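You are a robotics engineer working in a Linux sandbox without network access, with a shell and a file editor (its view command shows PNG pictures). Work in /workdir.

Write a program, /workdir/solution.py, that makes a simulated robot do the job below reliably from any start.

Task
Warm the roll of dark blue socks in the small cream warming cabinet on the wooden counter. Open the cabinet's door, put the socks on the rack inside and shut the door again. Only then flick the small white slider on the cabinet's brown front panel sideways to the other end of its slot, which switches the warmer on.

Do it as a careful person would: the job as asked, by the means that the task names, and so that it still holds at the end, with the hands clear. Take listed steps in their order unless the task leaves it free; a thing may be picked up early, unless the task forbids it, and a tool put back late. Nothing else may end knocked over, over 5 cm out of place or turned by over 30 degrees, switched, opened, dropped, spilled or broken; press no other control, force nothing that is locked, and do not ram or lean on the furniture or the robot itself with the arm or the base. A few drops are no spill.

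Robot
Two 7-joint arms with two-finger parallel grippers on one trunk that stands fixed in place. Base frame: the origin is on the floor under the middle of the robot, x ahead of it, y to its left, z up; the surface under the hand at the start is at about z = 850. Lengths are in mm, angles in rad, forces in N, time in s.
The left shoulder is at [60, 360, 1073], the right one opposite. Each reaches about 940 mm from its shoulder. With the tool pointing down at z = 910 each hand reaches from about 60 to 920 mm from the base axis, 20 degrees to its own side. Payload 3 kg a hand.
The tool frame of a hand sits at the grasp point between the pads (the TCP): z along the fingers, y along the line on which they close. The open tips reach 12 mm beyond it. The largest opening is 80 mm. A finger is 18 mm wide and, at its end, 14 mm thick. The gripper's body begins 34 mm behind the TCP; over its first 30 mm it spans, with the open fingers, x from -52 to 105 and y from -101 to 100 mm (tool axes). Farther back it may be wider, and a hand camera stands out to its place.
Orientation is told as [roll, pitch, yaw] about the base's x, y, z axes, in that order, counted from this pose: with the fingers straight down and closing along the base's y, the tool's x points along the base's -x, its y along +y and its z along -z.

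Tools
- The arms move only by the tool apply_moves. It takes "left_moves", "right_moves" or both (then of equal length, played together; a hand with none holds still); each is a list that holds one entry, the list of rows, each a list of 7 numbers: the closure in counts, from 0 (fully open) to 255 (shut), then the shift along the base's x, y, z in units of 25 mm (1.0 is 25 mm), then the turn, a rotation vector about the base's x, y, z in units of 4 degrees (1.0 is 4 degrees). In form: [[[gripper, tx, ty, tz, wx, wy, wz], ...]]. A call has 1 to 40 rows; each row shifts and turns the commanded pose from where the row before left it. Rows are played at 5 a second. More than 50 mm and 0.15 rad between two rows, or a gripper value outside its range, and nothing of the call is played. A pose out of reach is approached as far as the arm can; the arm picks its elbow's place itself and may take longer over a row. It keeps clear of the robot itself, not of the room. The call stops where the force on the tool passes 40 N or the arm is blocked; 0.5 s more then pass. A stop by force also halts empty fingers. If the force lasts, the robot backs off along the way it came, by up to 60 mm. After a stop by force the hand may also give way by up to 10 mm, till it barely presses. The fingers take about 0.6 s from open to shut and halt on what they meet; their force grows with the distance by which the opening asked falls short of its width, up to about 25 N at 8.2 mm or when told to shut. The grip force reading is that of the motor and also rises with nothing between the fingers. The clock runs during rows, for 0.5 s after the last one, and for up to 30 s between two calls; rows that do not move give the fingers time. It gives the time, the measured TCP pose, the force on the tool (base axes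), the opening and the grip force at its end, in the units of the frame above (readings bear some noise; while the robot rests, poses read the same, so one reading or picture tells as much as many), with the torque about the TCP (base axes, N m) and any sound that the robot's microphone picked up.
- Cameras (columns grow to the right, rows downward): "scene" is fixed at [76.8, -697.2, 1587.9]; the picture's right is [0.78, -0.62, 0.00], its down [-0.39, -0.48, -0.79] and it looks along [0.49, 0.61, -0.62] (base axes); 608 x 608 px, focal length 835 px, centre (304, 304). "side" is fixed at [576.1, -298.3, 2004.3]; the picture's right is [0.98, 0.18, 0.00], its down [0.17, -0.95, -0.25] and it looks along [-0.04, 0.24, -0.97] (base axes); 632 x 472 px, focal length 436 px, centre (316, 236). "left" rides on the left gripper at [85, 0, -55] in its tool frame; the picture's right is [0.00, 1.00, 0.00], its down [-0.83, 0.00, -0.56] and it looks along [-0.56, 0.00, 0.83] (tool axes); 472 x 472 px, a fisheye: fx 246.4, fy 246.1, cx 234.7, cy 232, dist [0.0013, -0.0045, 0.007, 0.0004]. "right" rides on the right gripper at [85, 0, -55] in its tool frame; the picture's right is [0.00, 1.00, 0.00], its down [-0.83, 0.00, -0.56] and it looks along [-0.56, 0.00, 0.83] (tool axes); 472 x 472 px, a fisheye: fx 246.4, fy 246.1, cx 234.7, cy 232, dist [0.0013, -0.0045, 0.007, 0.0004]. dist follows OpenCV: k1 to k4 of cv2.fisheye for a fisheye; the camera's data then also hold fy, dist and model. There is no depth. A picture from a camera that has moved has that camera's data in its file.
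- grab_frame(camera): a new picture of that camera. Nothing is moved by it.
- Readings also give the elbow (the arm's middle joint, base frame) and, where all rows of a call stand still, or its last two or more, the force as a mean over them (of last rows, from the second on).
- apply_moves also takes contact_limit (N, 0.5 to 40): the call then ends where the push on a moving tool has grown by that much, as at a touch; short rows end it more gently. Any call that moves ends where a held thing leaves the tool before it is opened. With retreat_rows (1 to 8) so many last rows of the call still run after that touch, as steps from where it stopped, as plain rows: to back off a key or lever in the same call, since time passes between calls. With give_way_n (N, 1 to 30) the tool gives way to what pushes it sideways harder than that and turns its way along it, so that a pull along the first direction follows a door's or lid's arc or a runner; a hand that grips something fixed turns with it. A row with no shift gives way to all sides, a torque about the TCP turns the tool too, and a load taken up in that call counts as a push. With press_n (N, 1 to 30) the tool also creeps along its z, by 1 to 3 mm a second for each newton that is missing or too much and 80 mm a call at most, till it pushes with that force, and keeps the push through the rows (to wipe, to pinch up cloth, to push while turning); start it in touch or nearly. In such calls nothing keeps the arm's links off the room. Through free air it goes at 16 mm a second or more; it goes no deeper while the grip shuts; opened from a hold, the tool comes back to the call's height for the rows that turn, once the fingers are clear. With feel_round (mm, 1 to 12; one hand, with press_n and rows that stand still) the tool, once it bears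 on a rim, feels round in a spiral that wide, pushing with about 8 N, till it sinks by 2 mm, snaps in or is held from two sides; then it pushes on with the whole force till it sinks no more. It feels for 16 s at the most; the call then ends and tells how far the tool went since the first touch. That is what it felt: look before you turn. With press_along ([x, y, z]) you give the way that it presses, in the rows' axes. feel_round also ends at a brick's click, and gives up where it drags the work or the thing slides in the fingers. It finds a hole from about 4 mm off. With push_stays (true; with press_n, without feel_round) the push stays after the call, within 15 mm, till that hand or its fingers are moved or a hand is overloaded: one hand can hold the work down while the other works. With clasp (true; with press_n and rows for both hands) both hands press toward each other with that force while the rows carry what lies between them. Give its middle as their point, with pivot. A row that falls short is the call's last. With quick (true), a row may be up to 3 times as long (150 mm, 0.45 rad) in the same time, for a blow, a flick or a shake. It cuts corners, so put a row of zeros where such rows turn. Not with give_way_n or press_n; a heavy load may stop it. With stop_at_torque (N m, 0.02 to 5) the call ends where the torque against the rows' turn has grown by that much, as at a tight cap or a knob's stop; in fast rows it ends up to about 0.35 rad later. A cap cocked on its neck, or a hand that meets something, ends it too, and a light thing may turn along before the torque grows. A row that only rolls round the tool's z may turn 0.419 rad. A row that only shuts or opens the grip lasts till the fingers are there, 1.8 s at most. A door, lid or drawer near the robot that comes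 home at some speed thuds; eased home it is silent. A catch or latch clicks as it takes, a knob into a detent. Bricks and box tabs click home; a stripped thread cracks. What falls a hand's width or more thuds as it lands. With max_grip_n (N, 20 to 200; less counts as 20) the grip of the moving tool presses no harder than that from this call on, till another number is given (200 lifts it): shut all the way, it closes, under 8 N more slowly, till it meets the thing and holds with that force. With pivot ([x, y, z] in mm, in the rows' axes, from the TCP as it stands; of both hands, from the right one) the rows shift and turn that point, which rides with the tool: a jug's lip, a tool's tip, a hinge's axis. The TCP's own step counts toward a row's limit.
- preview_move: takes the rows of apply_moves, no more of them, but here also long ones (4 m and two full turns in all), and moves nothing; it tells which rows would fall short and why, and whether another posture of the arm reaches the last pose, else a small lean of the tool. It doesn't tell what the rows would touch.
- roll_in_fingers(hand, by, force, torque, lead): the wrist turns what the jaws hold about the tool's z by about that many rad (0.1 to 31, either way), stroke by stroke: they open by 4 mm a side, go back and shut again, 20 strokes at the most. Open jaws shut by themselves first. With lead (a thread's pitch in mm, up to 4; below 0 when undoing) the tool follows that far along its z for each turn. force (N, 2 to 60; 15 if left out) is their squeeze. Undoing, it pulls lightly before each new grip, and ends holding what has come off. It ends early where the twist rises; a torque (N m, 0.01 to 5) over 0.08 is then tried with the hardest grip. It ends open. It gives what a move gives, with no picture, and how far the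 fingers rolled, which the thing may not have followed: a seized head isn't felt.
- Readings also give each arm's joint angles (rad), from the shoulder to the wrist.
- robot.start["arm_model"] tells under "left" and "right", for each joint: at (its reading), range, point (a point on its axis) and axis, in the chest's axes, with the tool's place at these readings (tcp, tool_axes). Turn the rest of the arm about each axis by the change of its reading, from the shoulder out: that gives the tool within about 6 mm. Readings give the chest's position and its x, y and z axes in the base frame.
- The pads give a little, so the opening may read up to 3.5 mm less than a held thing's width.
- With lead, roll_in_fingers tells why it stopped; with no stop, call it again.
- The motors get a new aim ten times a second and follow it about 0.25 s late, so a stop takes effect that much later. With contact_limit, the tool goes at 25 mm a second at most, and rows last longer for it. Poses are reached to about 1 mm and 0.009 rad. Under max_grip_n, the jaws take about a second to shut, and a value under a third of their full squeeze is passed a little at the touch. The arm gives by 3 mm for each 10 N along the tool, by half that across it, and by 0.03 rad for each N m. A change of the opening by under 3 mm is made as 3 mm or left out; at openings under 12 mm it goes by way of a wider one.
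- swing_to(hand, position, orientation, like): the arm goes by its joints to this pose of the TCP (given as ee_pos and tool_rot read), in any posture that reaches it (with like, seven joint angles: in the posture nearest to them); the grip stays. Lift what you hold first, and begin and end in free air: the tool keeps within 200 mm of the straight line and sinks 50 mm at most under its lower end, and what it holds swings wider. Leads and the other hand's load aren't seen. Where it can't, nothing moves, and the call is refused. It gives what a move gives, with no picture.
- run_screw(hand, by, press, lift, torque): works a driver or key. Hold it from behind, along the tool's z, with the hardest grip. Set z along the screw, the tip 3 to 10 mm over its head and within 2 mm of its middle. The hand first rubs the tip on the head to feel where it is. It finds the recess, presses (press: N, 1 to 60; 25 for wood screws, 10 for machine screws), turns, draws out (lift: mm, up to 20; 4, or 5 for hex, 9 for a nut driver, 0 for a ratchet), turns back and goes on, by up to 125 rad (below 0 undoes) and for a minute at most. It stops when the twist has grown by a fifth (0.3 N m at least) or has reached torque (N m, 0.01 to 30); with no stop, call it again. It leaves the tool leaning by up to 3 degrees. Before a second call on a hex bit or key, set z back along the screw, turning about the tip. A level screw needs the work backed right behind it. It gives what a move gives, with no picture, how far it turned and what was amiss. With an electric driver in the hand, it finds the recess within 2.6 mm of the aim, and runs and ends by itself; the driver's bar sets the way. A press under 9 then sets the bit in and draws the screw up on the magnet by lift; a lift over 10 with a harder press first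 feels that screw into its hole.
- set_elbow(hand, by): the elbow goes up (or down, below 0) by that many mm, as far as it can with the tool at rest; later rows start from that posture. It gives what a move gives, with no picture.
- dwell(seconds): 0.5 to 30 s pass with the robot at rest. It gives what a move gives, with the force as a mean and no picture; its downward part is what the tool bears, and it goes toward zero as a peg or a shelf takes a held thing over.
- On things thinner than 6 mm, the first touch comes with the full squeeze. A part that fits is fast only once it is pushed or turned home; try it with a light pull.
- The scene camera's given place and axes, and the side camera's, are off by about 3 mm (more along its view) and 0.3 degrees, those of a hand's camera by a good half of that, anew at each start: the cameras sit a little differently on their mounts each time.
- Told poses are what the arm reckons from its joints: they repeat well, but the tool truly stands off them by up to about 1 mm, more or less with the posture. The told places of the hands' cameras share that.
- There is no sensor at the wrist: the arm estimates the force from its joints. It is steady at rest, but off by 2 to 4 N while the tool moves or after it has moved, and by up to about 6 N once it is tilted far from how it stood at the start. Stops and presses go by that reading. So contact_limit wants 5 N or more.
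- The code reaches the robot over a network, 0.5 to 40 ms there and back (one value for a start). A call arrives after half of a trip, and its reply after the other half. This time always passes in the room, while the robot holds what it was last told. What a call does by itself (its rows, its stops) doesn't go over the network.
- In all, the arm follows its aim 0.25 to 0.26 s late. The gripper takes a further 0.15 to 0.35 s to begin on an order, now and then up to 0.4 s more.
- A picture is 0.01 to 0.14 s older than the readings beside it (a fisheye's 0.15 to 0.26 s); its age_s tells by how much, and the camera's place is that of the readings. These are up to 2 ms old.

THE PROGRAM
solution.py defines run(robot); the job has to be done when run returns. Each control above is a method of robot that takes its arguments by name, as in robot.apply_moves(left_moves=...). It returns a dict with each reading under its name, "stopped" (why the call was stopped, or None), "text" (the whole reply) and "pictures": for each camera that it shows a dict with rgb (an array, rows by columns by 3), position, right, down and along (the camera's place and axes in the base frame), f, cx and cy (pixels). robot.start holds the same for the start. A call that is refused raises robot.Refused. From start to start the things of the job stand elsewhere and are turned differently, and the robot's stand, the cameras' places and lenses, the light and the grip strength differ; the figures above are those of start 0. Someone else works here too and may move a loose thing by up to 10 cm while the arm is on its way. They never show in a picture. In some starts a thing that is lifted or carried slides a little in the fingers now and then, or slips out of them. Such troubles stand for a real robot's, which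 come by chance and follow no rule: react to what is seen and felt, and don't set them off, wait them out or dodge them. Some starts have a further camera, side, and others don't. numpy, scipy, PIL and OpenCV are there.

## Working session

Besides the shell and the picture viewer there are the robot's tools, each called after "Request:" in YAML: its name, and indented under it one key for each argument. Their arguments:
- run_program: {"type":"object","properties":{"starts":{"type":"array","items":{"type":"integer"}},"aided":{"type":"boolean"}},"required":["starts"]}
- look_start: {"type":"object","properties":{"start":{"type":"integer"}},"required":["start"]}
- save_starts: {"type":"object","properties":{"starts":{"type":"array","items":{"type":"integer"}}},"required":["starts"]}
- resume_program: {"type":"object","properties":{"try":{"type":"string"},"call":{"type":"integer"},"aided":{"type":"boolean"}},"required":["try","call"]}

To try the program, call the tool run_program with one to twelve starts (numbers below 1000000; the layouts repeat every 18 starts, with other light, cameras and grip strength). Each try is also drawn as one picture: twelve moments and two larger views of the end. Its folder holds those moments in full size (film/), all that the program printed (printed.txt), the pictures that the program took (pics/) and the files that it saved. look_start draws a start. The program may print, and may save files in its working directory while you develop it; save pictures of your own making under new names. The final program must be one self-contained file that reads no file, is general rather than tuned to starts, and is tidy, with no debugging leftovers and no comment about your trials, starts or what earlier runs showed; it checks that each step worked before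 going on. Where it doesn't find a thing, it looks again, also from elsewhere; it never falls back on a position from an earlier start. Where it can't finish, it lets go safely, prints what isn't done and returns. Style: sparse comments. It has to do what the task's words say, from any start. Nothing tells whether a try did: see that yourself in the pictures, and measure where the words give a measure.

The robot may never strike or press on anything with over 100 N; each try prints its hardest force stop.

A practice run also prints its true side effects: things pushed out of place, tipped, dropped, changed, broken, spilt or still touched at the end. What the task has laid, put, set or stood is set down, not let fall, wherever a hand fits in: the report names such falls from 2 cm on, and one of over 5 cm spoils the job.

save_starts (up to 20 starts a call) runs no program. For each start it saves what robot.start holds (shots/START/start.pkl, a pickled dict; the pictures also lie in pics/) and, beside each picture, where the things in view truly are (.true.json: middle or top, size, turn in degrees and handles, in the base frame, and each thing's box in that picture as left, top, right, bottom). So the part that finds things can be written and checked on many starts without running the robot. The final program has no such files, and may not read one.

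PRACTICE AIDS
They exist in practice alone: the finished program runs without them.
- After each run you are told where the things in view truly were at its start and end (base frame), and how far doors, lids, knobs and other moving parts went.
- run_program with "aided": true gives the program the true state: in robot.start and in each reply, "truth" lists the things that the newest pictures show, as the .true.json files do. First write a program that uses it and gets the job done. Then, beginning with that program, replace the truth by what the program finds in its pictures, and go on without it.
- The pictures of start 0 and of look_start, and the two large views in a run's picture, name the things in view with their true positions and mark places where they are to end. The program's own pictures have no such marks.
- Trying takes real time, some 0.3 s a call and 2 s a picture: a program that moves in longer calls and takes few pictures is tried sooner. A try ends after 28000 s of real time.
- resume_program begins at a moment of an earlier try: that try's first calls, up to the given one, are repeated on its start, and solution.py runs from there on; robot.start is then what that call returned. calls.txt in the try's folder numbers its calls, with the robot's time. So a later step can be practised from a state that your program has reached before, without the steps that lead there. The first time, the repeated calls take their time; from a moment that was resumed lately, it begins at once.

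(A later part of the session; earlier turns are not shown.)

Request:
run_program:
  starts: [1,2,3,4,5,6]
  aided: true

```text
start 1: the program ran to its end; ended at 299 s after 175 calls; force stops 0; side effects: none; picture: runs/008_start1/film.png
truly, at the start (base frame, mm): towel warmer door middle [865.0, -181.0, 971.0], turned to 0.0 degrees (shut 0.0, open 105.0); rolled socks middle [650.0, -482.0, 880.0], turned -10.0 degrees; towel warmer switch middle [722.0, -302.0, 960.0], slid to 0.0 (shut 0.0, open 14.0); green hot towel middle [389.0, -548.0, 853.0], its own corners [[401.0, -435.0, 853.0], [279.0, -534.0, 853.0], [376.0, -657.0, 853.0], [498.0, -558.0, 853.0]], 100% lying open
truly, at the end (base frame, mm): towel warmer door middle [865.0, -181.0, 971.0], turned to 0.0 degrees (shut 0.0, open 105.0); towel warmer switch middle [712.0, -312.0, 960.0], slid to 14.0 (shut 0.0, open 14.0)
truly, parts that move: towel warmer door turns from 0 (shut) to 105 (open) degrees: 0 at the start, 0 to 91.2 on the way, 0 at the end; towel warmer switch slides from 0 (shut) to 14 (open) mm: 0 at the start, 0 to 14 on the way, 14 at the end
 play3 t 266.5 [730.1, -187.5, 1000.3] F [-0.3, -1.7, -1.5] op 34.0 0.0  door 0.0 sw 0.0 socks [946.0, -268.0, 908.0] -46.0 0 
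LOOK 30 ('left',) 267.6
LOOK 31 () 268.7
DOOR 0.0
FIT refit [967.9 -66.2] -45.53 door 0.0 208 0.63 err [-3.  -0.7] -0.51 door 0.0
STEP switch the warmer on
PLAN slider ('right', (0, 72, True), np.float64(1.02), array([ 0.45,  0.32, -0.04,  2.13, -1.63,  1.09, -0.74]))
REST left [-39. 120. 116. 120. 116. 119. 116. 118. 114.]
ROUTE left 42 2
  l swing 0.01 t 273.7 [673.4, -98.6, 1052.2] F [0.5, -1.7, -1.7] op 34.0 0.0  door 0.0 sw 0.0 
  l swing 0.04 t 276.0 [611.5, 93.9, 1142.4] F [3.3, -0.7, 0.3] op 34.0 0.1  door 0.0 sw 0.0 
  l swing 0.01 t 277.6 [460.2, 278.4, 1219.0] F [4.8, -2.3, -2.7] op 34.0 0.1  door 0.0 sw 0.0 
  r play3 t 279.3 [460.5, -278.5, 1219.7] F [-0.6, 0.9, -0.3] op 30.0 0.1  door 0.0 sw 0.0 
ROUTE right 42 2
  r swing 0.02 t 280.8 [538.4, -323.1, 1143.1] F [0.4, -0.2, -0.1] op 30.0 0.1  door 0.0 sw 0.0 
  r swing 0.09 t 282.2 [616.8, -314.6, 1074.6] F [-1.2, 0.4, 0.2] op 30.0 0.1  door 0.0 sw 0.0 
  r swing 0.03 t 283.7 [671.3, -251.1, 979.8] F [0.3, -0.2, 0.5] op 30.0 0.0  door 0.0 sw 0.0 
LOOK 32 ('right',) 284.7
FIT refit [970.  -68.7] -45.35 door 0.0 44 0.73 err [ 1.1 -1. ] -0.32 door 0.0
KNOB -341.75
FOLLOW 1.03
  r play1 t 285.6 [674.2, -256.0, 980.1] F [0.0, -0.5, -0.1] op 30.0 0.0  door 0.0 sw 0.0 
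  r play4 t 288.6 [714.1, -296.0, 960.9] F [-3.0, 0.3, 0.8] op 30.0 0.0  door 0.0 sw 0.0 
  r play3 t 289.7 [707.3, -303.4, 961.5] F [2.7, 3.3, -0.9] op 30.7 2.6  door 0.0 sw 1.2 
  r play1 t 290.4 [704.1, -306.5, 961.3] F [-0.5, 1.9, -0.8] op 30.4 1.0  door 0.0 sw 6.1 
  r play1 t 291.1 [700.7, -309.7, 961.5] F [-2.3, 0.1, 0.0] op 30.0 0.0  door 0.0 sw 14.0 ['heard: click']
  r play1 t 291.9 [702.5, -307.7, 961.6] F [-2.2, -0.2, -0.1] op 30.0 0.0  door 0.0 sw 14.0 
  r play4 t 293.2 [662.6, -267.1, 979.7] F [-1.1, -2.2, -1.7] op 30.0 0.2  door 0.0 sw 14.0 
LOOK 33 ('right',) 294.2
FIT refit [969.8 -68.7] -45.15 door 0.0 47 0.8 err [ 1.9 -1.3] -0.12 door 0.0
KNOB -355.5
REST right [-860.  124.  121.  123.  121.  122.  120.   86.   29.]
ROUTE right 42 2
  r swing 0.02 t 295.9 [610.8, -325.8, 1073.6] F [0.6, -0.6, -0.2] op 30.0 0.0  door 0.0 sw 14.0 
  r swing 0.01 t 297.4 [535.7, -328.3, 1141.6] F [0.7, 0.3, -0.6] op 30.0 0.0  door 0.0 sw 14.0 
  r swing 0.01 t 298.8 [460.7, -279.2, 1218.8] F [1.2, -1.2, -1.0] op 30.0 0.0  door 0.0 sw 14.0 
Done: the socks are on the rack, the door is shut and the warmer is on.

start 2: the program ran to its end; ended at 167 s after 97 calls; force stops 0; side effects: none; picture: runs/008_start2/film.png
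truly, at the start (base frame, mm): towel warmer door middle [865.0, -393.0, 971.0], turned to 0.0 degrees (shut 0.0, open 105.0); rolled socks middle [495.0, -585.0, 880.0], turned -60.0 degrees; towel warmer switch middle [722.0, -514.0, 960.0], slid to 0.0 (shut 0.0, open 14.0); green hot towel middle [389.0, -760.0, 853.0], its own corners [[401.0, -647.0, 853.0], [279.0, -746.0, 853.0], [376.0, -869.0, 853.0], [498.0, -770.0, 853.0]], 100% lying open
truly, at the end (base frame, mm): towel warmer door middle [865.0, -393.0, 971.0], turned to 0.0 degrees (shut 0.0, open 105.0); towel warmer switch middle [712.0, -524.0, 960.0], slid to 14.0 (shut 0.0, open 14.0)
truly, parts that move: towel warmer door turns from 0 (shut) to 105 (open) degrees: 0 at the start, 0 to 80 on the way, 0 at the end; towel warmer switch slides from 0 (shut) to 14 (open) mm: 0 at the start, 0 to 14 on the way, 14 at the end; second linen door turns from 0 (shut) to 105 (open) degrees: 0 at the start, 0 to 0 on the way, 0 at the end
0, -0.3] op 9.9 39.5  door 0.2 sw 0.0 socks [948.0, -450.0, 908.0] -43.0 0 ['heard: click']
  r play3 t 141.1 [753.8, -444.9, 970.9] F [0.0, 3.5, 0.0] op 33.9 0.1  door 0.0 sw 0.0 socks [948.0, -450.0, 908.0] -43.0 0 
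  r play4 t 142.4 [702.7, -421.0, 989.4] F [-0.4, 3.5, -0.5] op 33.9 0.1  door 0.0 sw 0.0 socks [948.0, -450.0, 908.0] -43.0 0 
LOOK 11 ('right',) 143.4
LOOK 12 () 144.5
DOOR 0.0
FIT refit [ 966.6 -276.4] -44.86 door 0.0 252 0.79 err [-2.2 -0. ] 0.29 door 0.0
STEP switch the warmer on
PLAN slider ('right', (5, 72, True), np.float64(1.33), array([ 0.37,  0.22, -0.45,  2.26, -2.19,  0.7 , -0.49]))
REST left [140. 140. 136. 136. 135. 133. 132. 129. 128.]
  r play3 t 148.2 [702.3, -421.0, 989.3] F [-0.6, 3.3, -0.3] op 29.7 0.0  door 0.0 sw 0.0 
ROUTE right 42 3
  r swing 0.02 t 149.2 [692.4, -425.0, 996.4] F [0.4, 3.9, -0.5] op 29.7 0.1  door 0.0 sw 0.0 
  r swing 0.01 t 150.0 [666.8, -467.5, 979.7] F [-0.2, 3.1, -0.8] op 29.7 0.0  door 0.0 sw 0.0 
LOOK 13 ('right',) 151.0
FIT refit [ 967.2 -275.6] -44.95 door 0.0 56 0.93 err [-2.8  1. ] 0.2 door 0.0
KNOB -342.0
FOLLOW 1.33
  r play1 t 151.9 [667.7, -465.7, 979.8] F [-0.6, 3.4, -1.4] op 29.7 0.0  door 0.0 sw 0.0 
  r play4 t 154.8 [711.5, -502.4, 961.0] F [-0.2, 3.6, 0.6] op 29.7 0.1  door 0.0 sw 0.0 
  r play3 t 155.9 [703.6, -509.7, 961.8] F [0.5, 4.5, 0.3] op 29.9 0.6  door 0.0 sw 0.0 
  r play2 t 156.8 [702.6, -510.4, 961.8] F [4.2, 7.4, -0.7] op 30.4 2.4  door 0.0 sw 0.5 
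  r play1 t 157.5 [698.9, -514.2, 961.9] F [2.6, 6.5, -0.3] op 30.1 0.7  door 0.0 sw 6.3 
  r play1 t 158.2 [696.3, -518.3, 962.1] F [1.4, 3.9, -0.7] op 29.7 0.0  door 0.0 sw 14.0 ['heard: click']
  r play1 t 158.9 [700.4, -513.4, 961.4] F [0.6, 2.7, -0.1] op 29.7 0.1  door 0.0 sw 14.0 
  r play4 t 160.2 [656.5, -475.9, 979.9] F [0.9, 2.7, -0.7] op 29.7 0.1  door 0.0 sw 14.0 
LOOK 14 ('right',) 161.2
FIT refit [ 967.5 -276. ] -45.08 door 0.0 60 1.0 err [-2.9  1. ] 0.07 door 0.0
KNOB -356.0
REST right [-860.  120.  118.  119.  118.  118.  117.  116.  115.]
ROUTE right 42 2
  r swing 0.07 t 162.9 [646.2, -477.2, 1072.2] F [0.3, 4.7, -0.4] op 29.7 0.1  door 0.0 sw 14.0 
  r swing 0.01 t 164.3 [598.6, -456.2, 1128.6] F [-0.1, 2.9, -1.5] op 29.7 0.0  door 0.0 sw 14.0 
  r swing 0.01 t 165.8 [535.0, -388.9, 1167.7] F [-0.4, 1.6, 0.4] op 29.7 0.1  door 0.0 sw 14.0 
  r swing 0.01 t 167.2 [461.0, -278.8, 1219.4] F [0.0, 1.0, 0.6] op 29.7 0.0  door 0.0 sw 14.0 
Done: the socks are on the rack, the door is shut and the warmer is on.

start 3: the program ran to its end; ended at 201 s after 118 calls; force stops 0; side effects: none; picture: runs/008_start3/film.png
truly, at the start (base frame, mm): towel warmer door middle [740.0, 84.0, 971.0], turned to 0.0 degrees (shut 0.0, open 105.0); rolled socks middle [789.0, -261.0, 880.0], turned -140.0 degrees; towel warmer switch middle [725.0, -103.0, 960.0], slid to 0.0 (shut 0.0, open 14.0)
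truly, at the end (base frame, mm): towel warmer door middle [740.0, 84.0, 971.0], turned to 0.0 degrees (shut 0.0, open 105.0); towel warmer switch middle [724.0, -117.0, 960.0], slid to 14.0 (shut 0.0, open 14.0); green hot towel middle [663.0, -513.0, 853.0], its own corners [[591.0, -424.0, 853.0], [575.0, -580.0, 853.0], [731.0, -599.0, 853.0], [747.0, -442.0, 853.0]], 100% lying open
truly, parts that move: towel warmer door turns from 0 (shut) to 105 (open) degrees: 0 at the start, 0 to 90.7 on the way, 0 at the end; towel warmer switch slides from 0 (shut) to 14 (open) mm: 0 at the start, 0 to 14 on the way, 14 at the end; second linen door turns from 0 (shut) to 105 (open) degrees: 0 at the start, 0 to 0 on the way, 0 at the end; hanging peg turns from -35 (shut) to 35 (open) degrees: -0 at the start, -0 to -0 on the way, -0 at the end; sock frame peg turns from 0 (shut) to 30 (open) degrees: -0 at the start, -0 to -0 on the way, -0 at the end
, 970.7] F [6.3, 3.6, 0.4] op 9.9 40.0  door 0.1 sw 0.0 socks [839.0, 70.0, 909.0] 174.0 19 ['heard: click']
  l play3 t 173.2 [703.4, -31.7, 970.7] F [-1.0, 0.6, 1.2] op 33.9 0.1  door 0.0 sw 0.0 socks [839.0, 70.0, 909.0] 174.0 19 
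  l play4 t 174.6 [647.8, -32.8, 1001.3] F [-0.2, 1.3, 0.8] op 33.9 0.2  door 0.0 sw 0.0 socks [839.0, 70.0, 909.0] 174.0 19 
LOOK 16 ('left',) 175.6
LOOK 17 () 176.8
DOOR 0.0
FIT refit [733.5 238.1] -0.49 door 0.0 297 0.87 err [-0.8  0.4] -0.49 door 0.0
STEP switch the warmer on
PLAN slider ('left', (5, 62, True), np.float64(1.17), array([-0.21,  1.33,  1.46,  1.78, -2.44,  1.54, -1.42]))
REST right [140.  78. 115. 140. 136. 136. 134. 133. 132.]
  l play3 t 180.6 [647.9, -33.0, 1001.3] F [-0.6, 1.4, 0.6] op 29.8 0.1  door 0.0 sw 0.0 
ROUTE left 42 3
  l swing 0.02 t 181.6 [642.7, -65.6, 974.4] F [-0.8, 0.0, 0.7] op 29.8 0.1  door 0.0 sw 0.0 
  l swing 0.11 t 182.6 [656.3, -106.7, 990.3] F [-0.9, 1.4, 1.1] op 29.8 0.0  door 0.0 sw 0.0 
LOOK 18 ('left',) 183.7
FIT refit [734.8 236.1] -0.56 door 0.0 58 0.94 err [ 0.2 -1.5] -0.56 door 0.0
KNOB -341.5
FOLLOW 1.18
  l play1 t 184.6 [657.1, -109.7, 990.0] F [-1.0, 2.7, 0.4] op 29.8 0.2  door 0.0 sw 0.0 
  l play4 t 187.5 [710.1, -105.5, 961.2] F [-1.5, 1.0, 0.3] op 29.8 0.0  door 0.0 sw 0.0 
  l play3 t 188.7 [710.7, -115.9, 961.5] F [0.5, 2.8, -0.1] op 30.1 1.4  door 0.0 sw 3.2 
  l play2 t 189.6 [709.5, -120.8, 961.6] F [-0.5, 3.4, 0.6] op 30.0 0.7  door 0.0 sw 8.2 
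  l play1 t 190.4 [710.6, -124.4, 961.6] F [-1.5, 0.7, 0.4] op 29.8 0.1  door 0.0 sw 14.0 ['heard: click']
  l play1 t 191.1 [710.2, -121.4, 961.7] F [-1.7, 1.4, 1.0] op 29.8 0.0  door 0.0 sw 14.0 
  l play4 t 192.4 [657.2, -124.5, 990.4] F [0.2, 0.1, -1.1] op 29.8 0.1  door 0.0 sw 14.0 
LOOK 19 ('left',) 193.5
FIT refit [734.9 235.8] -0.5 door 0.0 58 0.97 err [ 0.5 -1.9] -0.5 door 0.0
KNOB -355.5
REST left [-860.  111.  109.  112.  109.  111.  109.  110.  108.]
ROUTE left 42 4
  l swing 0.04 t 195.2 [630.1, -83.9, 973.8] F [-1.6, 0.8, 0.1] op 29.8 0.0  door 0.0 sw 14.0 
  l swing 0.01 t 196.6 [623.3, -12.6, 1020.3] F [-0.6, 0.8, 0.2] op 29.8 0.0  door 0.0 sw 14.0 
  l swing 0.03 t 197.6 [662.8, 90.1, 1079.9] F [-1.8, 0.3, 0.4] op 29.8 0.1  door 0.0 sw 14.0 
  l swing 0.04 t 199.3 [592.7, 339.8, 1148.1] F [-1.8, 0.5, 0.8] op 29.8 0.0  door 0.0 sw 14.0 
  l swing 0.00 t 200.9 [455.8, 461.4, 1219.1] F [-1.1, -0.5, 0.6] op 29.8 0.1  door 0.0 sw 14.0 
Done: the socks are on the rack, the door is shut and the warmer is on.

start 4: the program ran to its end; ended at 217 s after 135 calls; force stops 0; side effects: none; picture: runs/008_start4/film.png
truly, at the start (base frame, mm): towel warmer door middle [676.0, -54.0, 971.0], turned to 0.0 degrees (shut 0.0, open 105.0); rolled socks middle [852.0, -389.0, 880.0], turned -171.0 degrees; towel warmer switch middle [797.0, -197.0, 960.0], slid to 0.0 (shut 0.0, open 14.0); towel warmer middle [793.0, 8.0, 965.0], turned -45.0 degrees
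truly, at the end (base frame, mm): towel warmer door middle [676.0, -54.0, 971.0], turned to 0.0 degrees (shut 0.0, open 105.0); towel warmer switch middle [807.0, -207.0, 960.0], slid to 14.0 (shut 0.0, open 14.0)
truly, parts that move: towel warmer door turns from 0 (shut) to 105 (open) degrees: 0 at the start, 0 to 90.5 on the way, 0 at the end; towel warmer switch slides from 0 (shut) to 14 (open) mm: 0 at the start, 0 to 14 on the way, 14 at the end; second linen door turns from 0 (shut) to 105 (open) degrees: 0 at the start, 0 to 0 on the way, 0 at the end; hanging peg turns from -35 (shut) to 35 (open) degrees: -0 at the start, -0 to -0 on the way, -0 at the end; sock frame peg turns from 0 (shut) to 30 (open) degrees: -0 at the start, -0 to -0 on the way, -0 at the end; hanging peg turns from -35 (shut) to 35 (open) degrees: -0 at the start, -0 to -0 on the way, -0 at the end; sock frame peg turns from 0 (shut) to 30 (open) degrees: -0 at the start, -0 to -0 on the way, -0 at the end; hanging peg turns from -35 (shut) to 35 (open) degrees: -0 at the start, -0 to -0 on the way, -0 at the end
44.27 door 0.0 44 1.0 err [ 1.3 -0.7] -0.7 door 0.0
KNOB -342.0
FOLLOW 1.13
  r play1 t 200.6 [753.9, -247.7, 990.1] F [-1.4, 1.3, -1.4] op 30.0 0.1  door 0.0 sw 0.0 ['the left wrist leant on something, up to 12 N', 'hardest press of base, trunk or arm so far: 53 N']
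  r play4 t 203.5 [788.2, -208.3, 962.1] F [-0.6, 2.8, 1.2] op 30.0 0.0  door 0.0 sw 0.0 ['the left wrist leant on something, up to 12 N', 'hardest press of base, trunk or arm so far: 53 N']
  r play3 t 204.6 [795.1, -214.1, 961.8] F [-5.0, 3.8, -2.1] op 30.7 1.4  door 0.0 sw 0.2 ['the left wrist leant on something, up to 12 N', 'hardest press of base, trunk or arm so far: 53 N']
  r play2 t 205.5 [798.3, -217.6, 962.1] F [-3.3, 4.3, -1.1] op 30.5 1.4  door 0.0 sw 5.3 ['the left wrist leant on something, up to 12 N', 'hardest press of base, trunk or arm so far: 53 N']
  r play2 t 206.4 [801.8, -221.5, 961.6] F [0.3, 3.0, -2.1] op 30.0 0.0  door 0.0 sw 14.0 ['the left wrist leant on something, up to 12 N', 'heard: click', 'hardest press of base, trunk or arm so far: 53 N']
  r play1 t 207.1 [799.9, -219.0, 962.5] F [-1.0, 3.1, 0.4] op 30.0 0.1  door 0.0 sw 14.0 ['the left wrist leant on something, up to 12 N', 'hardest press of base, trunk or arm so far: 53 N']
  r play4 t 208.4 [764.8, -258.9, 989.9] F [-0.5, 0.3, -1.0] op 30.0 0.1  door 0.0 sw 14.0 ['the left wrist leant on something, up to 13 N', 'hardest press of base, trunk or arm so far: 53 N']
LOOK 20 ('right',) 209.4
FIT refit [566.7  53.6] 43.87 door 0.0 43 1.0 err [ 1.3 -0.8] -1.1 door 0.0
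KNOB -356.25
REST right [-860.  115.  112.  116.  114.  117.  114.  117.  115.]
ROUTE right 42 3
  r swing 0.04 t 211.0 [760.3, -362.9, 919.9] F [-1.4, 2.6, -0.1] op 30.0 0.0  door 0.0 sw 14.0 ['the left wrist leant on something, up to 12 N', 'hardest press of base, trunk or arm so far: 53 N']
  r swing 0.01 t 213.2 [633.2, -607.1, 933.4] F [0.9, 0.3, -1.3] op 30.0 0.1  door 0.0 sw 14.0 ['the left wrist leant on something, up to 13 N', 'hardest press of base, trunk or arm so far: 53 N']
  r swing 0.04 t 214.7 [427.5, -755.0, 1077.9] F [-0.3, -0.1, -1.6] op 30.0 0.1  door 0.0 sw 14.0 ['the left wrist leant on something, up to 14 N', 'hardest press of base, trunk or arm so far: 53 N']
  r swing 0.05 t 216.9 [227.6, -733.1, 1218.3] F [0.6, -0.2, -0.4] op 30.0 0.1  door 0.0 sw 14.0 ['the left wrist leant on something, up to 15 N', 'hardest press of base, trunk or arm so far: 53 N']
Done: the socks are on the rack, the door is shut and the warmer is on.

start 5: the program ran to its end; ended at 36 s after 38 calls; force stops 0; side effects: none; picture: runs/008_start5/film.png
truly, at the start (base frame, mm): towel warmer door middle [740.0, 184.0, 971.0], turned to 0.0 degrees (shut 0.0, open 105.0); rolled socks middle [695.0, -196.0, 880.0], turned -21.0 degrees; towel warmer switch middle [724.0, -3.0, 960.0], slid to 0.0 (shut 0.0, open 14.0); towel warmer middle [866.0, 145.0, 965.0], turned -90.0 degrees
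truly, at the end (base frame, mm): towel warmer door middle [740.0, 184.0, 971.0], turned to 0.0 degrees (shut 0.0, open 105.0); rolled socks middle [695.0, -196.0, 880.0], turned -21.0 degrees; towel warmer switch middle [724.0, -3.0, 960.0], slid to 0.0 (shut 0.0, open 14.0); towel warmer middle [866.0, 145.0, 965.0], turned -90.0 degrees; green hot towel middle [663.0, -413.0, 853.0], its own corners [[591.0, -324.0, 853.0], [575.0, -481.0, 853.0], [731.0, -499.0, 853.0], [747.0, -343.0, 853.0]], 100% lying open
truly, parts that move: towel warmer door turns from 0 (shut) to 105 (open) degrees: 0 at the start, 0 to 0 on the way, 0 at the end; towel warmer switch slides from 0 (shut) to 14 (open) mm: 0 at the start, 0 to 0 on the way, 0 at the end
 -196.0, 880.0] -21.0 0 
  l swing 0.05 t 11.2 [590.8, -3.4, 1036.3] F [0.6, -1.0, -0.9] op 33.5 0.0  door 0.0 sw 0.0 socks [695.0, -196.0, 880.0] -21.0 0 
  l swing 0.01 t 12.7 [557.7, -71.5, 986.3] F [2.4, -1.7, -1.9] op 33.5 0.0  door 0.0 sw 0.0 socks [695.0, -196.0, 880.0] -21.0 0 
  l swing 0.06 t 14.2 [500.9, -96.1, 952.5] F [1.6, -1.2, 0.4] op 33.5 0.0  door 0.0 sw 0.0 socks [695.0, -196.0, 880.0] -21.0 0 
  l swing 0.04 t 15.4 [643.5, 82.5, 1003.4] F [0.9, -1.5, 0.1] op 33.5 0.0  door 0.0 sw 0.0 socks [695.0, -196.0, 880.0] -21.0 0 
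LOOK 1 ('left',) 16.4
FIT refit [736.8 339.3] -1.04 door 0.0 52 0.74 err [-0.1  2. ] -1.04 door 0.0
FOLLOW -1.0
LOOK 2 () 17.7
DOOR 0.0
FIT refit [737.4 337.5] -0.78 door 0.0 208 0.8 err [1.7 0. ] -0.78 door 0.0
PLAN handle ('left', (-20, 10, 60, True), np.float64(1.03), array([ 1.65,  0.66, -1.2 ,  2.06,  2.53,  0.29,  1.2 ]))
REST right [140. 140. 134. 136. 135. 133. 132. 129. 128.]
ROUTE left 42 2
  l swing 0.04 t 21.3 [649.6, 87.6, 1003.5] F [0.7, -2.7, -1.5] op 33.5 0.0  door 0.0 sw 0.0 socks [695.0, -196.0, 880.0] -21.0 0 
LOOK 3 ('left',) 22.3
FIT refit [737.2 340.5] -1.15 door 0.0 50 0.7 err [-0.2  3.1] -1.15 door 0.0
FOLLOW -1.0
LOOK 4 () 23.5
DOOR 0.0
FIT refit [737.3 337.5] -0.73 door 0.0 197 0.77 err [ 1.9 -0.1] -0.73 door 0.0
PLAN handle ('left', (-20, 0, 60, True), np.float64(1.1), array([ 1.65,  0.67, -1.21,  2.07,  2.53,  0.29,  1.21]))
REST right [140. 140. 134. 136. 135. 133. 132. 129. 128.]
ROUTE left 42 2
  l swing 0.06 t 28.0 [649.5, 87.7, 1003.3] F [0.9, -2.4, -1.3] op 33.5 0.1  door 0.0 sw 0.0 socks [695.0, -196.0, 880.0] -21.0 0 
LOOK 5 ('left',) 29.0
FIT refit [737.3 340.4] -1.15 door 0.0 49 0.69 err [-0.2  3.1] -1.15 door 0.0
FOLLOW -1.0
LOOK 6 () 30.1
DOOR 0.0
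FIT refit [737.3 337.6] -0.75 door 0.0 200 0.78 err [1.8 0. ] -0.75 door 0.0
PLAN handle ('left', (-20, 10, 60, True), np.float64(1.03), array([ 1.65,  0.66, -1.2 ,  2.06,  2.53,  0.29,  1.2 ]))
REST right [140. 140. 134. 136. 135. 133. 132. 129. 128.]
ROUTE left 42 2
  l swing 0.05 t 33.2 [649.5, 87.7, 1003.3] F [0.9, -2.4, -1.2] op 33.5 0.0  door 0.0 sw 0.0 socks [695.0, -196.0, 880.0] -21.0 0 
LOOK 7 ('left',) 34.2
FIT refit [737.2 340.5] -1.14 door 0.0 50 0.7 err [-0.2  3.2] -1.14 door 0.0
FOLLOW -1.0
LOOK 8 () 35.5
DOOR 0.0
FIT refit [737.5 337.6] -0.78 door 0.0 199 0.79 err [1.9 0. ] -0.78 door 0.0
Stopped because the door could not be opened. Not done: open the door, put the socks on the rack, shut the door, switch the warmer on.

start 6: the program ran to its end; ended at 354 s after 237 calls; force stops 1, the hardest at 40 N; side effects: none; picture: runs/008_start6/film.png
truly, at the start (base frame, mm): towel warmer door middle [740.0, 184.0, 971.0], turned to 0.0 degrees (shut 0.0, open 105.0); rolled socks middle [610.0, -255.0, 880.0], turned 105.0 degrees; towel warmer switch middle [724.0, -3.0, 960.0], slid to 0.0 (shut 0.0, open 14.0); green hot towel middle [663.0, -413.0, 853.0], its own corners [[591.0, -324.0, 853.0], [575.0, -481.0, 853.0], [731.0, -499.0, 853.0], [747.0, -343.0, 853.0]], 100% lying open; towel warmer middle [866.0, 145.0, 965.0], turned -90.0 degrees; rechargeable battery middle [840.0, -420.0, 874.0], turned 180.0 degrees; battery charger middle [922.0, -320.0, 874.0], turned -90.0 degrees; rechargeable battery middle [840.0, -460.0, 874.0], turned 180.0 degrees
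truly, at the end (base frame, mm): towel warmer door middle [578.0, 330.0, 971.0], turned to 90.1 degrees (shut 0.0, open 105.0); rolled socks middle [616.0, -259.0, 880.0], turned 103.0 degrees; towel warmer rack top [865.0, 185.0, 878.0], turned -90.0 degrees; towel warmer switch middle [725.0, -3.0, 960.0], slid to 0.0 (shut 0.0, open 14.0); green hot towel middle [663.0, -413.0, 853.0], its own corners [[591.0, -324.0, 853.0], [575.0, -481.0, 853.0], [731.0, -499.0, 853.0], [747.0, -343.0, 853.0]], 100% lying open; rechargeable battery middle [840.0, -420.0, 874.0], turned 180.0 degrees; battery charger middle [922.0, -320.0, 874.0], turned -90.0 degrees; rechargeable battery middle [840.0, -460.0, 874.0], turned 180.0 degrees; towel warmer middle [866.0, 145.0, 965.0], turned -90.0 degrees; rinsing cup middle [670.0, -660.0, 894.0], turned 180.0 degrees; towel warmer cord middle [1031.0, -111.0, 868.0]
truly, parts that move: towel warmer door turns from 0 (shut) to 105 (open) degrees: 0 at the start, 0 to 90.1 on the way, 90.1 at the end; towel warmer switch slides from 0 (shut) to 14 (open) mm: 0 at the start, 0 to 0 on the way, 0 at the end
] 103.0 0 
LOOK 44 () 317.6
SOCKS (array([-117., -595.,  880.]), 103, 0) 1.0 err [ 0.5  1.4 -0.1] 0
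PLAN socks ('left', (1, -12, -220, -155, 100), np.float64(0.4), array([ 1.19,  0.65, -0.53,  1.66,  1.65,  0.66,  1.36]))
PLAN socks ('left', (0, 24, -190, -140, 100), np.float64(0.73), array([ 1.94,  0.73, -1.43,  2.41, -0.57, -0.02, -1.6 ]))
PLAN socks ('left', (1, 0, 20, 15), np.float64(1.45), array([ 1.17,  0.63, -0.39,  1.57,  0.29,  0.57, -0.72]))
REST right [140.  24.  51. 140. 136. 136. 134. 133. 132.]
ROUTE left 42 2
  l swing 0.00 t 327.3 [578.6, -215.4, 992.0] F [0.3, 1.2, 0.2] op 80.0 0.0  door 90.1 sw 0.0 socks [615.0, -258.0, 880.0] 103.0 0 
LOOK 45 ('left',) 328.3
SOCKS (array([-115., -595.,  880.]), 103, 0) 1.0 err [-0.4 -0.5 -0. ] 0
FOLLOW 1.44
  l play4 t 331.3 [595.7, -229.5, 948.6] F [-1.5, 1.8, 1.2] op 80.0 0.0  door 90.1 sw 0.0 socks [615.0, -258.0, 880.0] 103.0 0 
LOOK 46 ('left',) 332.3
SOCKS (array([-115., -594.,  880.]), 102, 0) 1.0 err [ 0.5 -0.6 -0.1] -1
FOLLOW 1.46
  l play5 t 336.3 [617.9, -248.4, 883.0] F [-1.9, -0.4, 0.4] op 80.0 0.1  door 90.1 sw 0.0 socks [616.0, -259.0, 880.0] 103.0 0 
LOOK 47 ('left',) 337.4
SOCKS None 0.0
  l play6 t 339.3 [581.0, -213.8, 991.8] F [-0.2, -0.3, 0.3] op 80.0 0.1  door 90.1 sw 0.0 socks [616.0, -259.0, 880.0] 103.0 0 
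LOOK 48 () 340.3
SOCKS (array([-117., -594.,  880.]), 102, 0) 1.0 err [ 1.7  1.6 -0.1] -1
PLAN socks ('left', (1, -12, -160, -140, 100), np.float64(0.45), array([ 1.19,  0.65, -0.54,  1.65,  1.65,  0.68,  1.35]))
REST right [140.  38.  50. 140. 136. 136. 134. 133. 132.]
ROUTE left 42 3
  l swing 0.05 t 347.3 [588.9, -200.2, 987.9] F [-1.4, -0.6, -0.8] op 80.0 0.0  door 90.1 sw 0.0 socks [616.0, -259.0, 880.0] 103.0 0 
  l swing 0.07 t 348.6 [598.1, -187.9, 988.0] F [-1.2, -2.2, 1.8] op 80.0 0.0  door 90.1 sw 0.0 socks [616.0, -259.0, 880.0] 103.0 0 
  l swing 0.05 t 350.0 [609.9, -177.2, 992.4] F [-1.3, -1.6, 1.2] op 80.0 0.1  door 90.1 sw 0.0 socks [616.0, -259.0, 880.0] 103.0 0 
  l swing 0.06 t 351.2 [605.1, -181.1, 981.8] F [-1.5, -2.5, 0.3] op 80.0 0.1  door 90.1 sw 0.0 socks [616.0, -259.0, 880.0] 103.0 0 
  l swing 0.02 t 352.4 [602.7, -185.0, 974.5] F [-2.3, -1.7, 0.8] op 80.0 0.1  door 90.1 sw 0.0 socks [616.0, -259.0, 880.0] 103.0 0 
LOOK 49 ('left',) 353.4
SOCKS (array([-115., -594.,  880.]), -76, 0) 1.0 err [ 2.  -0.  -0.1] 1
FOLLOW -1.0
Stopped because the socks could not be put on the rack. Not done: put the socks on the rack, shut the door, switch the warmer on.
```

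```bash
cd /workdir && grep -n -B14 -m1 "leant" runs/008_start4/printed.txt | cut -c1-260; echo; grep -n -A8 -m1 "leant" runs/008_start4/printed.txt | cut -c1-260; echo ------; grep -v "^REST\|^ROUTE" runs/008_start6/printed.txt | grep -v " swing " | cut -c1-230 | head -100
```

```text
1-STEP find the cabinet
2-FIT survey [561.5  48.1] 44.98 door 0.0 285 0.86 err [-0.9 -1.7] 0.01 door 0.0
3-SOCKS (array([-101., -514.,  880.]), -39, 0) 1.0 err [-2.2  2.7  0. ] -3
4-STEP open the door
5-PLAN handle ('right', (-20, -20, 60, True), np.float64(1.12), array([-1.1 ,  0.95,  1.35,  2.11, -2.41,  0.35, -1.64]))
6-REST left [ 99. 134. -63. 125. 116.  85. 115.  35. 113.]
7-ROUTE left 42 2
8:  l swing 0.19 t 5.7 [473.0, 213.0, 1214.6] F [0.6, 1.4, 0.1] op 79.9 0.2  door 0.0 sw 0.0 socks [852.0, -389.0, 880.0] -171.0 0 ['the left wrist leant on something, up to 159 N', 'stopped (left hand): the arm was blocked; the commanded pose is now the measu

8:  l swing 0.19 t 5.7 [473.0, 213.0, 1214.6] F [0.6, 1.4, 0.1] op 79.9 0.2  door 0.0 sw 0.0 socks [852.0, -389.0, 880.0] -171.0 0 ['the left wrist leant on something, up to 159 N', 'stopped (left hand): the arm was blocked; the commanded pose is now the measu
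9-ROUTE left 28 2
10-  l swing 0.16 t 6.6 [468.4, 219.9, 1210.9] F [0.8, 0.1, 0.0] op 79.9 0.0  door 0.0 sw 0.0 socks [852.0, -389.0, 880.0] -171.0 0 ['the left wrist leant on something, up to 49 N', 'hardest press of base, trunk or arm so far: 32 N', 'stopped (left hand): the 
11-ROUTE left 18 2
12-  l swing 0.15 t 7.4 [466.8, 222.4, 1209.4] F [1.1, -1.0, -0.2] op 79.9 0.1  door 0.0 sw 0.0 socks [852.0, -389.0, 880.0] -171.0 0 ['the left wrist leant on something, up to 27 N', 'hardest press of base, trunk or arm so far: 32 N', 'stopped (left hand): th
13-ROUTE left 42 2
14-  l swing 0.53 t 8.3 [466.3, 226.7, 1206.9] F [1.9, -0.1, 0.4] op 79.9 0.1  door 0.0 sw 0.0 socks [852.0, -389.0, 880.0] -171.0 0 ['the left wrist leant on something, up to 30 N', 'hardest press of base, trunk or arm so far: 32 N', 'stopped (left hand): the
15-ROUTE left 28 2
16-  l swing 0.52 t 10.0 [463.1, 223.9, 1195.5] F [1.4, -0.6, 0.6] op 79.9 0.0  door 0.0 sw 0.0 socks [852.0, -389.0, 880.0] -171.0 0 ['the left wrist leant on something, up to 59 N', 'hardest press of base, trunk or arm so far: 53 N', 'stopped (left hand): th
------
STEP find the cabinet
FIT survey [735.7 337. ] -0.37 door 0.0 217 0.86 err [ 2.  -0.8] -0.37 door 0.0
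SOCKS (array([-120., -596.,  880.]), 100, 0) 0.98 err [-4.   3.3 -0. ] -5
STEP open the door
PLAN handle ('left', (-10, -10, 60, False), np.float64(1.02), array([-1.28, -1.29,  1.71,  2.11,  2.26,  0.44, -1.02]))
  l play3 t 8.0 [588.2, 283.2, 1160.4] F [0.8, 1.1, -0.2] op 34.2 0.1  door 0.0 sw 0.0 socks [610.0, -255.0, 880.0] 105.0 0 
LOOK 1 ('left',) 17.2
FIT refit [736.6 337.5] -0.12 door 0.0 33 0.75 err [ 4.  -0.5] -0.12 door 0.0
FOLLOW 0.95
  l play1 t 18.2 [648.0, 77.5, 1003.6] F [-1.4, 0.7, 0.7] op 34.2 0.1  door 0.0 sw 0.0 socks [610.0, -255.0, 880.0] 105.0 0 
  l play4 t 21.3 [704.0, 67.1, 971.1] F [-1.6, 1.3, 1.8] op 34.2 0.1  door 0.0 sw 0.0 socks [610.0, -255.0, 880.0] 105.0 0 
  l play3 t 22.9 [704.0, 66.6, 971.0] F [-0.2, -0.5, 1.5] op 9.9 23.0  door 0.0 sw 0.0 socks [610.0, -255.0, 880.0] 105.0 0 
  l play9 t 25.2 [671.0, 72.3, 971.0] F [-2.2, -2.1, 0.8] op 9.9 22.7  door 7.1 sw 0.0 socks [610.0, -255.0, 880.0] 105.0 0 
  l play24 t 37.0 [475.9, 246.2, 970.6] F [-3.7, -2.9, 0.7] op 9.9 23.2  door 64.5 sw 0.0 socks [610.0, -255.0, 880.0] 105.0 0 ["stopped in row 17 (left hand): the force on the tool changed by as much as was asked; the commanded p
  l play3 t 38.5 [476.6, 245.6, 970.8] F [-2.8, -3.4, 0.1] op 33.9 0.0  door 64.3 sw 0.0 socks [610.0, -255.0, 880.0] 105.0 0 
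  l play3 t 39.7 [461.9, 295.6, 1000.9] F [-2.7, -3.5, 1.0] op 33.9 0.1  door 64.3 sw 0.0 socks [610.0, -255.0, 880.0] 105.0 0 
LOOK 2 ('left',) 40.7
LOOK 3 () 41.9
DOOR 64.63129789854045
PLAN handle ('left', (-10, 0, 60, False), np.float64(1.21), array([-1.75, -1.28,  1.29,  2.68,  1.83,  2.3 , -2.39]))
FOLLOW 1.25
  l play1 t 46.4 [463.9, 305.6, 1003.5] F [-2.4, -3.1, -0.3] op 33.9 0.1  door 64.3 sw 0.0 socks [610.0, -255.0, 880.0] 105.0 0 
  l play4 t 49.5 [478.4, 250.8, 971.0] F [-3.0, -3.3, -0.7] op 33.9 0.0  door 64.3 sw 0.0 socks [610.0, -255.0, 880.0] 105.0 0 
  l play3 t 51.1 [475.2, 248.8, 971.2] F [-14.4, -6.4, 2.9] op 9.9 23.2  door 64.1 sw 0.0 socks [610.0, -255.0, 880.0] 105.0 0 
  l play3 t 52.2 [472.1, 258.1, 970.9] F [-14.8, -6.7, 4.3] op 9.9 22.8  door 66.2 sw 0.0 socks [610.0, -255.0, 880.0] 105.0 0 
  l play12 t 57.2 [462.1, 370.6, 971.2] F [-20.4, -3.6, 2.0] op 9.9 23.4  door 89.9 sw 0.0 socks [610.0, -255.0, 880.0] 105.0 0 
  l play3 t 59.2 [462.6, 371.1, 971.2] F [-4.2, -2.8, 0.8] op 33.9 0.0  door 90.1 sw 0.0 socks [610.0, -255.0, 880.0] 105.0 0 
  l play4 t 60.5 [466.2, 422.1, 1001.5] F [-2.6, -4.2, 0.0] op 33.9 0.0  door 90.1 sw 0.0 socks [610.0, -255.0, 880.0] 105.0 0 
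LOOK 4 ('left',) 61.6
STEP put the socks on the rack
LOOK 5 () 62.8
SOCKS (array([-123., -593.,  880.]), 109, 0) 0.98 err [-0.9  2.7  0. ] 4
PLAN socks ('left', (1, 0, -220, -140, 120), np.float64(0.47), array([-0.04,  0.87,  0.87,  1.82, -0.62, -0.03, -3.38]))
  l play3 t 70.2 [466.3, 421.8, 1001.2] F [-2.8, -3.2, 0.1] op 80.0 0.1  door 90.1 sw 0.0 socks [610.0, -255.0, 880.0] 105.0 0 
LOOK 6 ('left',) 81.7
SOCKS (array([-122., -590.,  880.]), -75, 0) 1.0 err [ 1.5  0.7 -0.1] 0
FOLLOW -0.55
LOOK 7 () 83.0
SOCKS (array([-123., -591.,  880.]), 104, 0) 1.0 err [ 1.3  1.6 -0.1] -1
PLAN socks ('left', (1, -12, -220, -140, 100), np.float64(0.4), array([ 1.21,  0.63, -0.53,  1.7 ,  1.68,  0.62,  1.35]))
PLAN socks ('left', (0, 12, -220, -140, 100), np.float64(0.73), array([-1.17, -0.8 ,  1.78,  2.44,  0.06, -0.04, -2.11]))
PLAN socks ('left', (1, 0, 20, 0), np.float64(1.29), array([ 0.47,  0.7 ,  0.41,  1.4 , -0.11,  0.79, -0.5 ]))
LOOK 8 ('left',) 100.1
SOCKS (array([-121., -590.,  880.]), 104, 0) 1.0 err [ 1.2  0.1 -0.1] -1
FOLLOW 1.29
  l play4 t 103.0 [605.7, -221.1, 950.1] F [-2.1, -1.0, 1.3] op 80.0 0.2  door 90.1 sw 0.0 socks [610.0, -255.0, 880.0] 105.0 0 
LOOK 9 ('left',) 104.1
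SOCKS (array([-122., -590.,  880.]), 103, 0) 1.0 err [ 1.9  0.5 -0.1] -2
FOLLOW 1.3
  l play5 t 108.0 [611.2, -243.3, 882.6] F [-1.0, -0.5, 2.4] op 80.0 0.1  door 90.1 sw 0.0 socks [610.0, -255.0, 880.0] 105.0 0 
LOOK 10 ('left',) 109.1
SOCKS None 0.0
  l play6 t 111.2 [601.4, -203.6, 995.4] F [-1.9, -1.6, 0.5] op 80.0 0.0  door 90.1 sw 0.0 socks [610.0, -255.0, 880.0] 105.0 0 
LOOK 11 () 112.2
SOCKS (array([-121., -591.,  880.]), 103, 0) 1.0 err [ 0.8  0.2 -0.1] -2
PLAN socks ('left', (1, -12, -160, -140, 100), np.float64(0.51), array([ 1.21,  0.64, -0.56,  1.68,  1.67,  0.67,  1.34]))
LOOK 12 ('left',) 123.1
SOCKS (array([-121., -590.,  880.]), 105, 0) 1.0 err [ 1.5 -0.1 -0.1] -1
FOLLOW -1.0
LOOK 13 () 124.4
SOCKS (array([-122., -591.,  880.]), 104, 0) 1.0 err [ 0.8  0.6 -0.1] -1
PLAN socks ('left', (1, -12, -220, -140, 100), np.float64(0.42), array([ 1.19,  0.62, -0.52,  1.69,  1.66,  0.62,  1.35]))
PLAN socks ('left', (0, -12, -190, -155, 100), np.float64(0.66), array([ 1.65,  0.75, -0.99,  1.88,  2.61, -0.38,  1.58]))
PLAN socks ('left', (1, 0, 20, 15), np.float64(1.48), array([ 1.29,  0.64, -0.53,  1.59,  0.41,  0.58, -0.75]))
LOOK 14 ('left',) 141.6
SOCKS (array([-121., -591.,  880.]), 104, 0) 1.0 err [ 0.4 -0.  -0.1] -1
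FOLLOW 1.49
  l play4 t 144.6 [590.2, -225.9, 947.9] F [-2.1, -0.4, -0.1] op 80.0 0.0  door 90.1 sw 0.0 socks [610.0, -255.0, 880.0] 105.0 0 
LOOK 15 ('left',) 145.6
SOCKS (array([-121., -591.,  880.]), 104, 0) 1.0 err [ 0.4 -0.6 -0.1] -1
FOLLOW 1.49
  l play5 t 150.3 [613.3, -246.1, 883.6] F [-2.3, 0.8, 1.7] op 80.0 0.1  door 90.1 sw 0.0 socks [611.0, -256.0, 880.0] 105.0 0 
LOOK 16 ('left',) 151.3
SOCKS None 0.0
  l play7 t 153.4 [574.8, -213.3, 991.9] F [-0.2, -0.8, -0.9] op 80.0 0.0  door 90.1 sw 0.0 socks [611.0, -256.0, 880.0] 105.0 0 
LOOK 17 () 154.4
SOCKS (array([-121., -592.,  880.]), 104, 0) 1.0 err [ 1.   1.2 -0.1] -2
PLAN socks ('left', (1, -12, -190, -155, 100), np.float64(0.43), array([ 1.2 ,  0.63, -0.53,  1.68,  1.66,  0.64,  1.35]))
PLAN socks ('left', (0, 12, -190, -155, 100), np.float64(0.73), array([ 1.94,  0.74, -1.43,  2.41, -0.51, -0.02, -1.65]))
PLAN socks ('left', (1, 0, 20, 15), np.float64(1.48), array([ 1.24,  0.63, -0.46,  1.59,  0.35,  0.57, -0.73]))
LOOK 18 ('left',) 165.3
SOCKS (array([-119., -592.,  880.]), 104, 0) 1.0 err [ 0.5 -0.8 -0. ] -1
FOLLOW 1.47
  l play4 t 168.2 [591.2, -226.4, 947.7] F [-3.6, -0.9, -0.6] op 80.0 0.0  door 90.1 sw 0.0 socks [611.0, -256.0, 880.0] 105.0 0 
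LOOK 19 ('left',) 169.3
SOCKS (array([-120., -591.,  880.]), 103, 0) 1.0 err [ 1.1 -0.8 -0.1] -2
FOLLOW 1.49
  l play5 t 173.3 [614.8, -245.7, 883.4] F [-2.8, 1.3, 3.6] op 80.0 0.1  door 90.1 sw 0.0 socks [613.0, -256.0, 880.0] 104.0 0 
LOOK 20 ('left',) 174.3
SOCKS None 0.0
  l play7 t 176.4 [576.2, -212.2, 992.2] F [-1.8, -0.8, 0.0] op 80.0 0.0  door 90.1 sw 0.0 socks [613.0, -257.0, 880.0] 104.0 0 
LOOK 21 () 177.5
SOCKS (array([-120., -593.,  880.]), 103, 0) 1.0 err [ 1.4  1.6 -0.1] -1
PLAN socks ('left', (1, -12, -220, -155, 100), np.float64(0.44), array([ 1.2 ,  0.64, -0.54,  1.67,  1.66,  0.66,  1.35]))
PLAN socks ('left', (0, 24, -160, -140, 100), np.float64(0.73), array([ 1.94,  0.73, -1.43,  2.41, -0.52, -0.02, -1.64]))
PLAN socks ('left', (1, 0, 20, 15), np.float64(1.47), array([ 1.21,  0.63, -0.44,  1.58,  0.34,  0.57, -0.74]))
LOOK 22 ('left',) 187.9
SOCKS (array([-117., -593.,  880.]), 104, 0) 1.0 err [ 0.7 -1.  -0.1] 0
FOLLOW 1.46
  l play4 t 190.9 [593.0, -227.4, 947.9] F [-1.0, 1.7, -0.9] op 80.0 0.0  door 90.1 sw 0.0 socks [613.0, -257.0, 880.0] 104.0 0 
```

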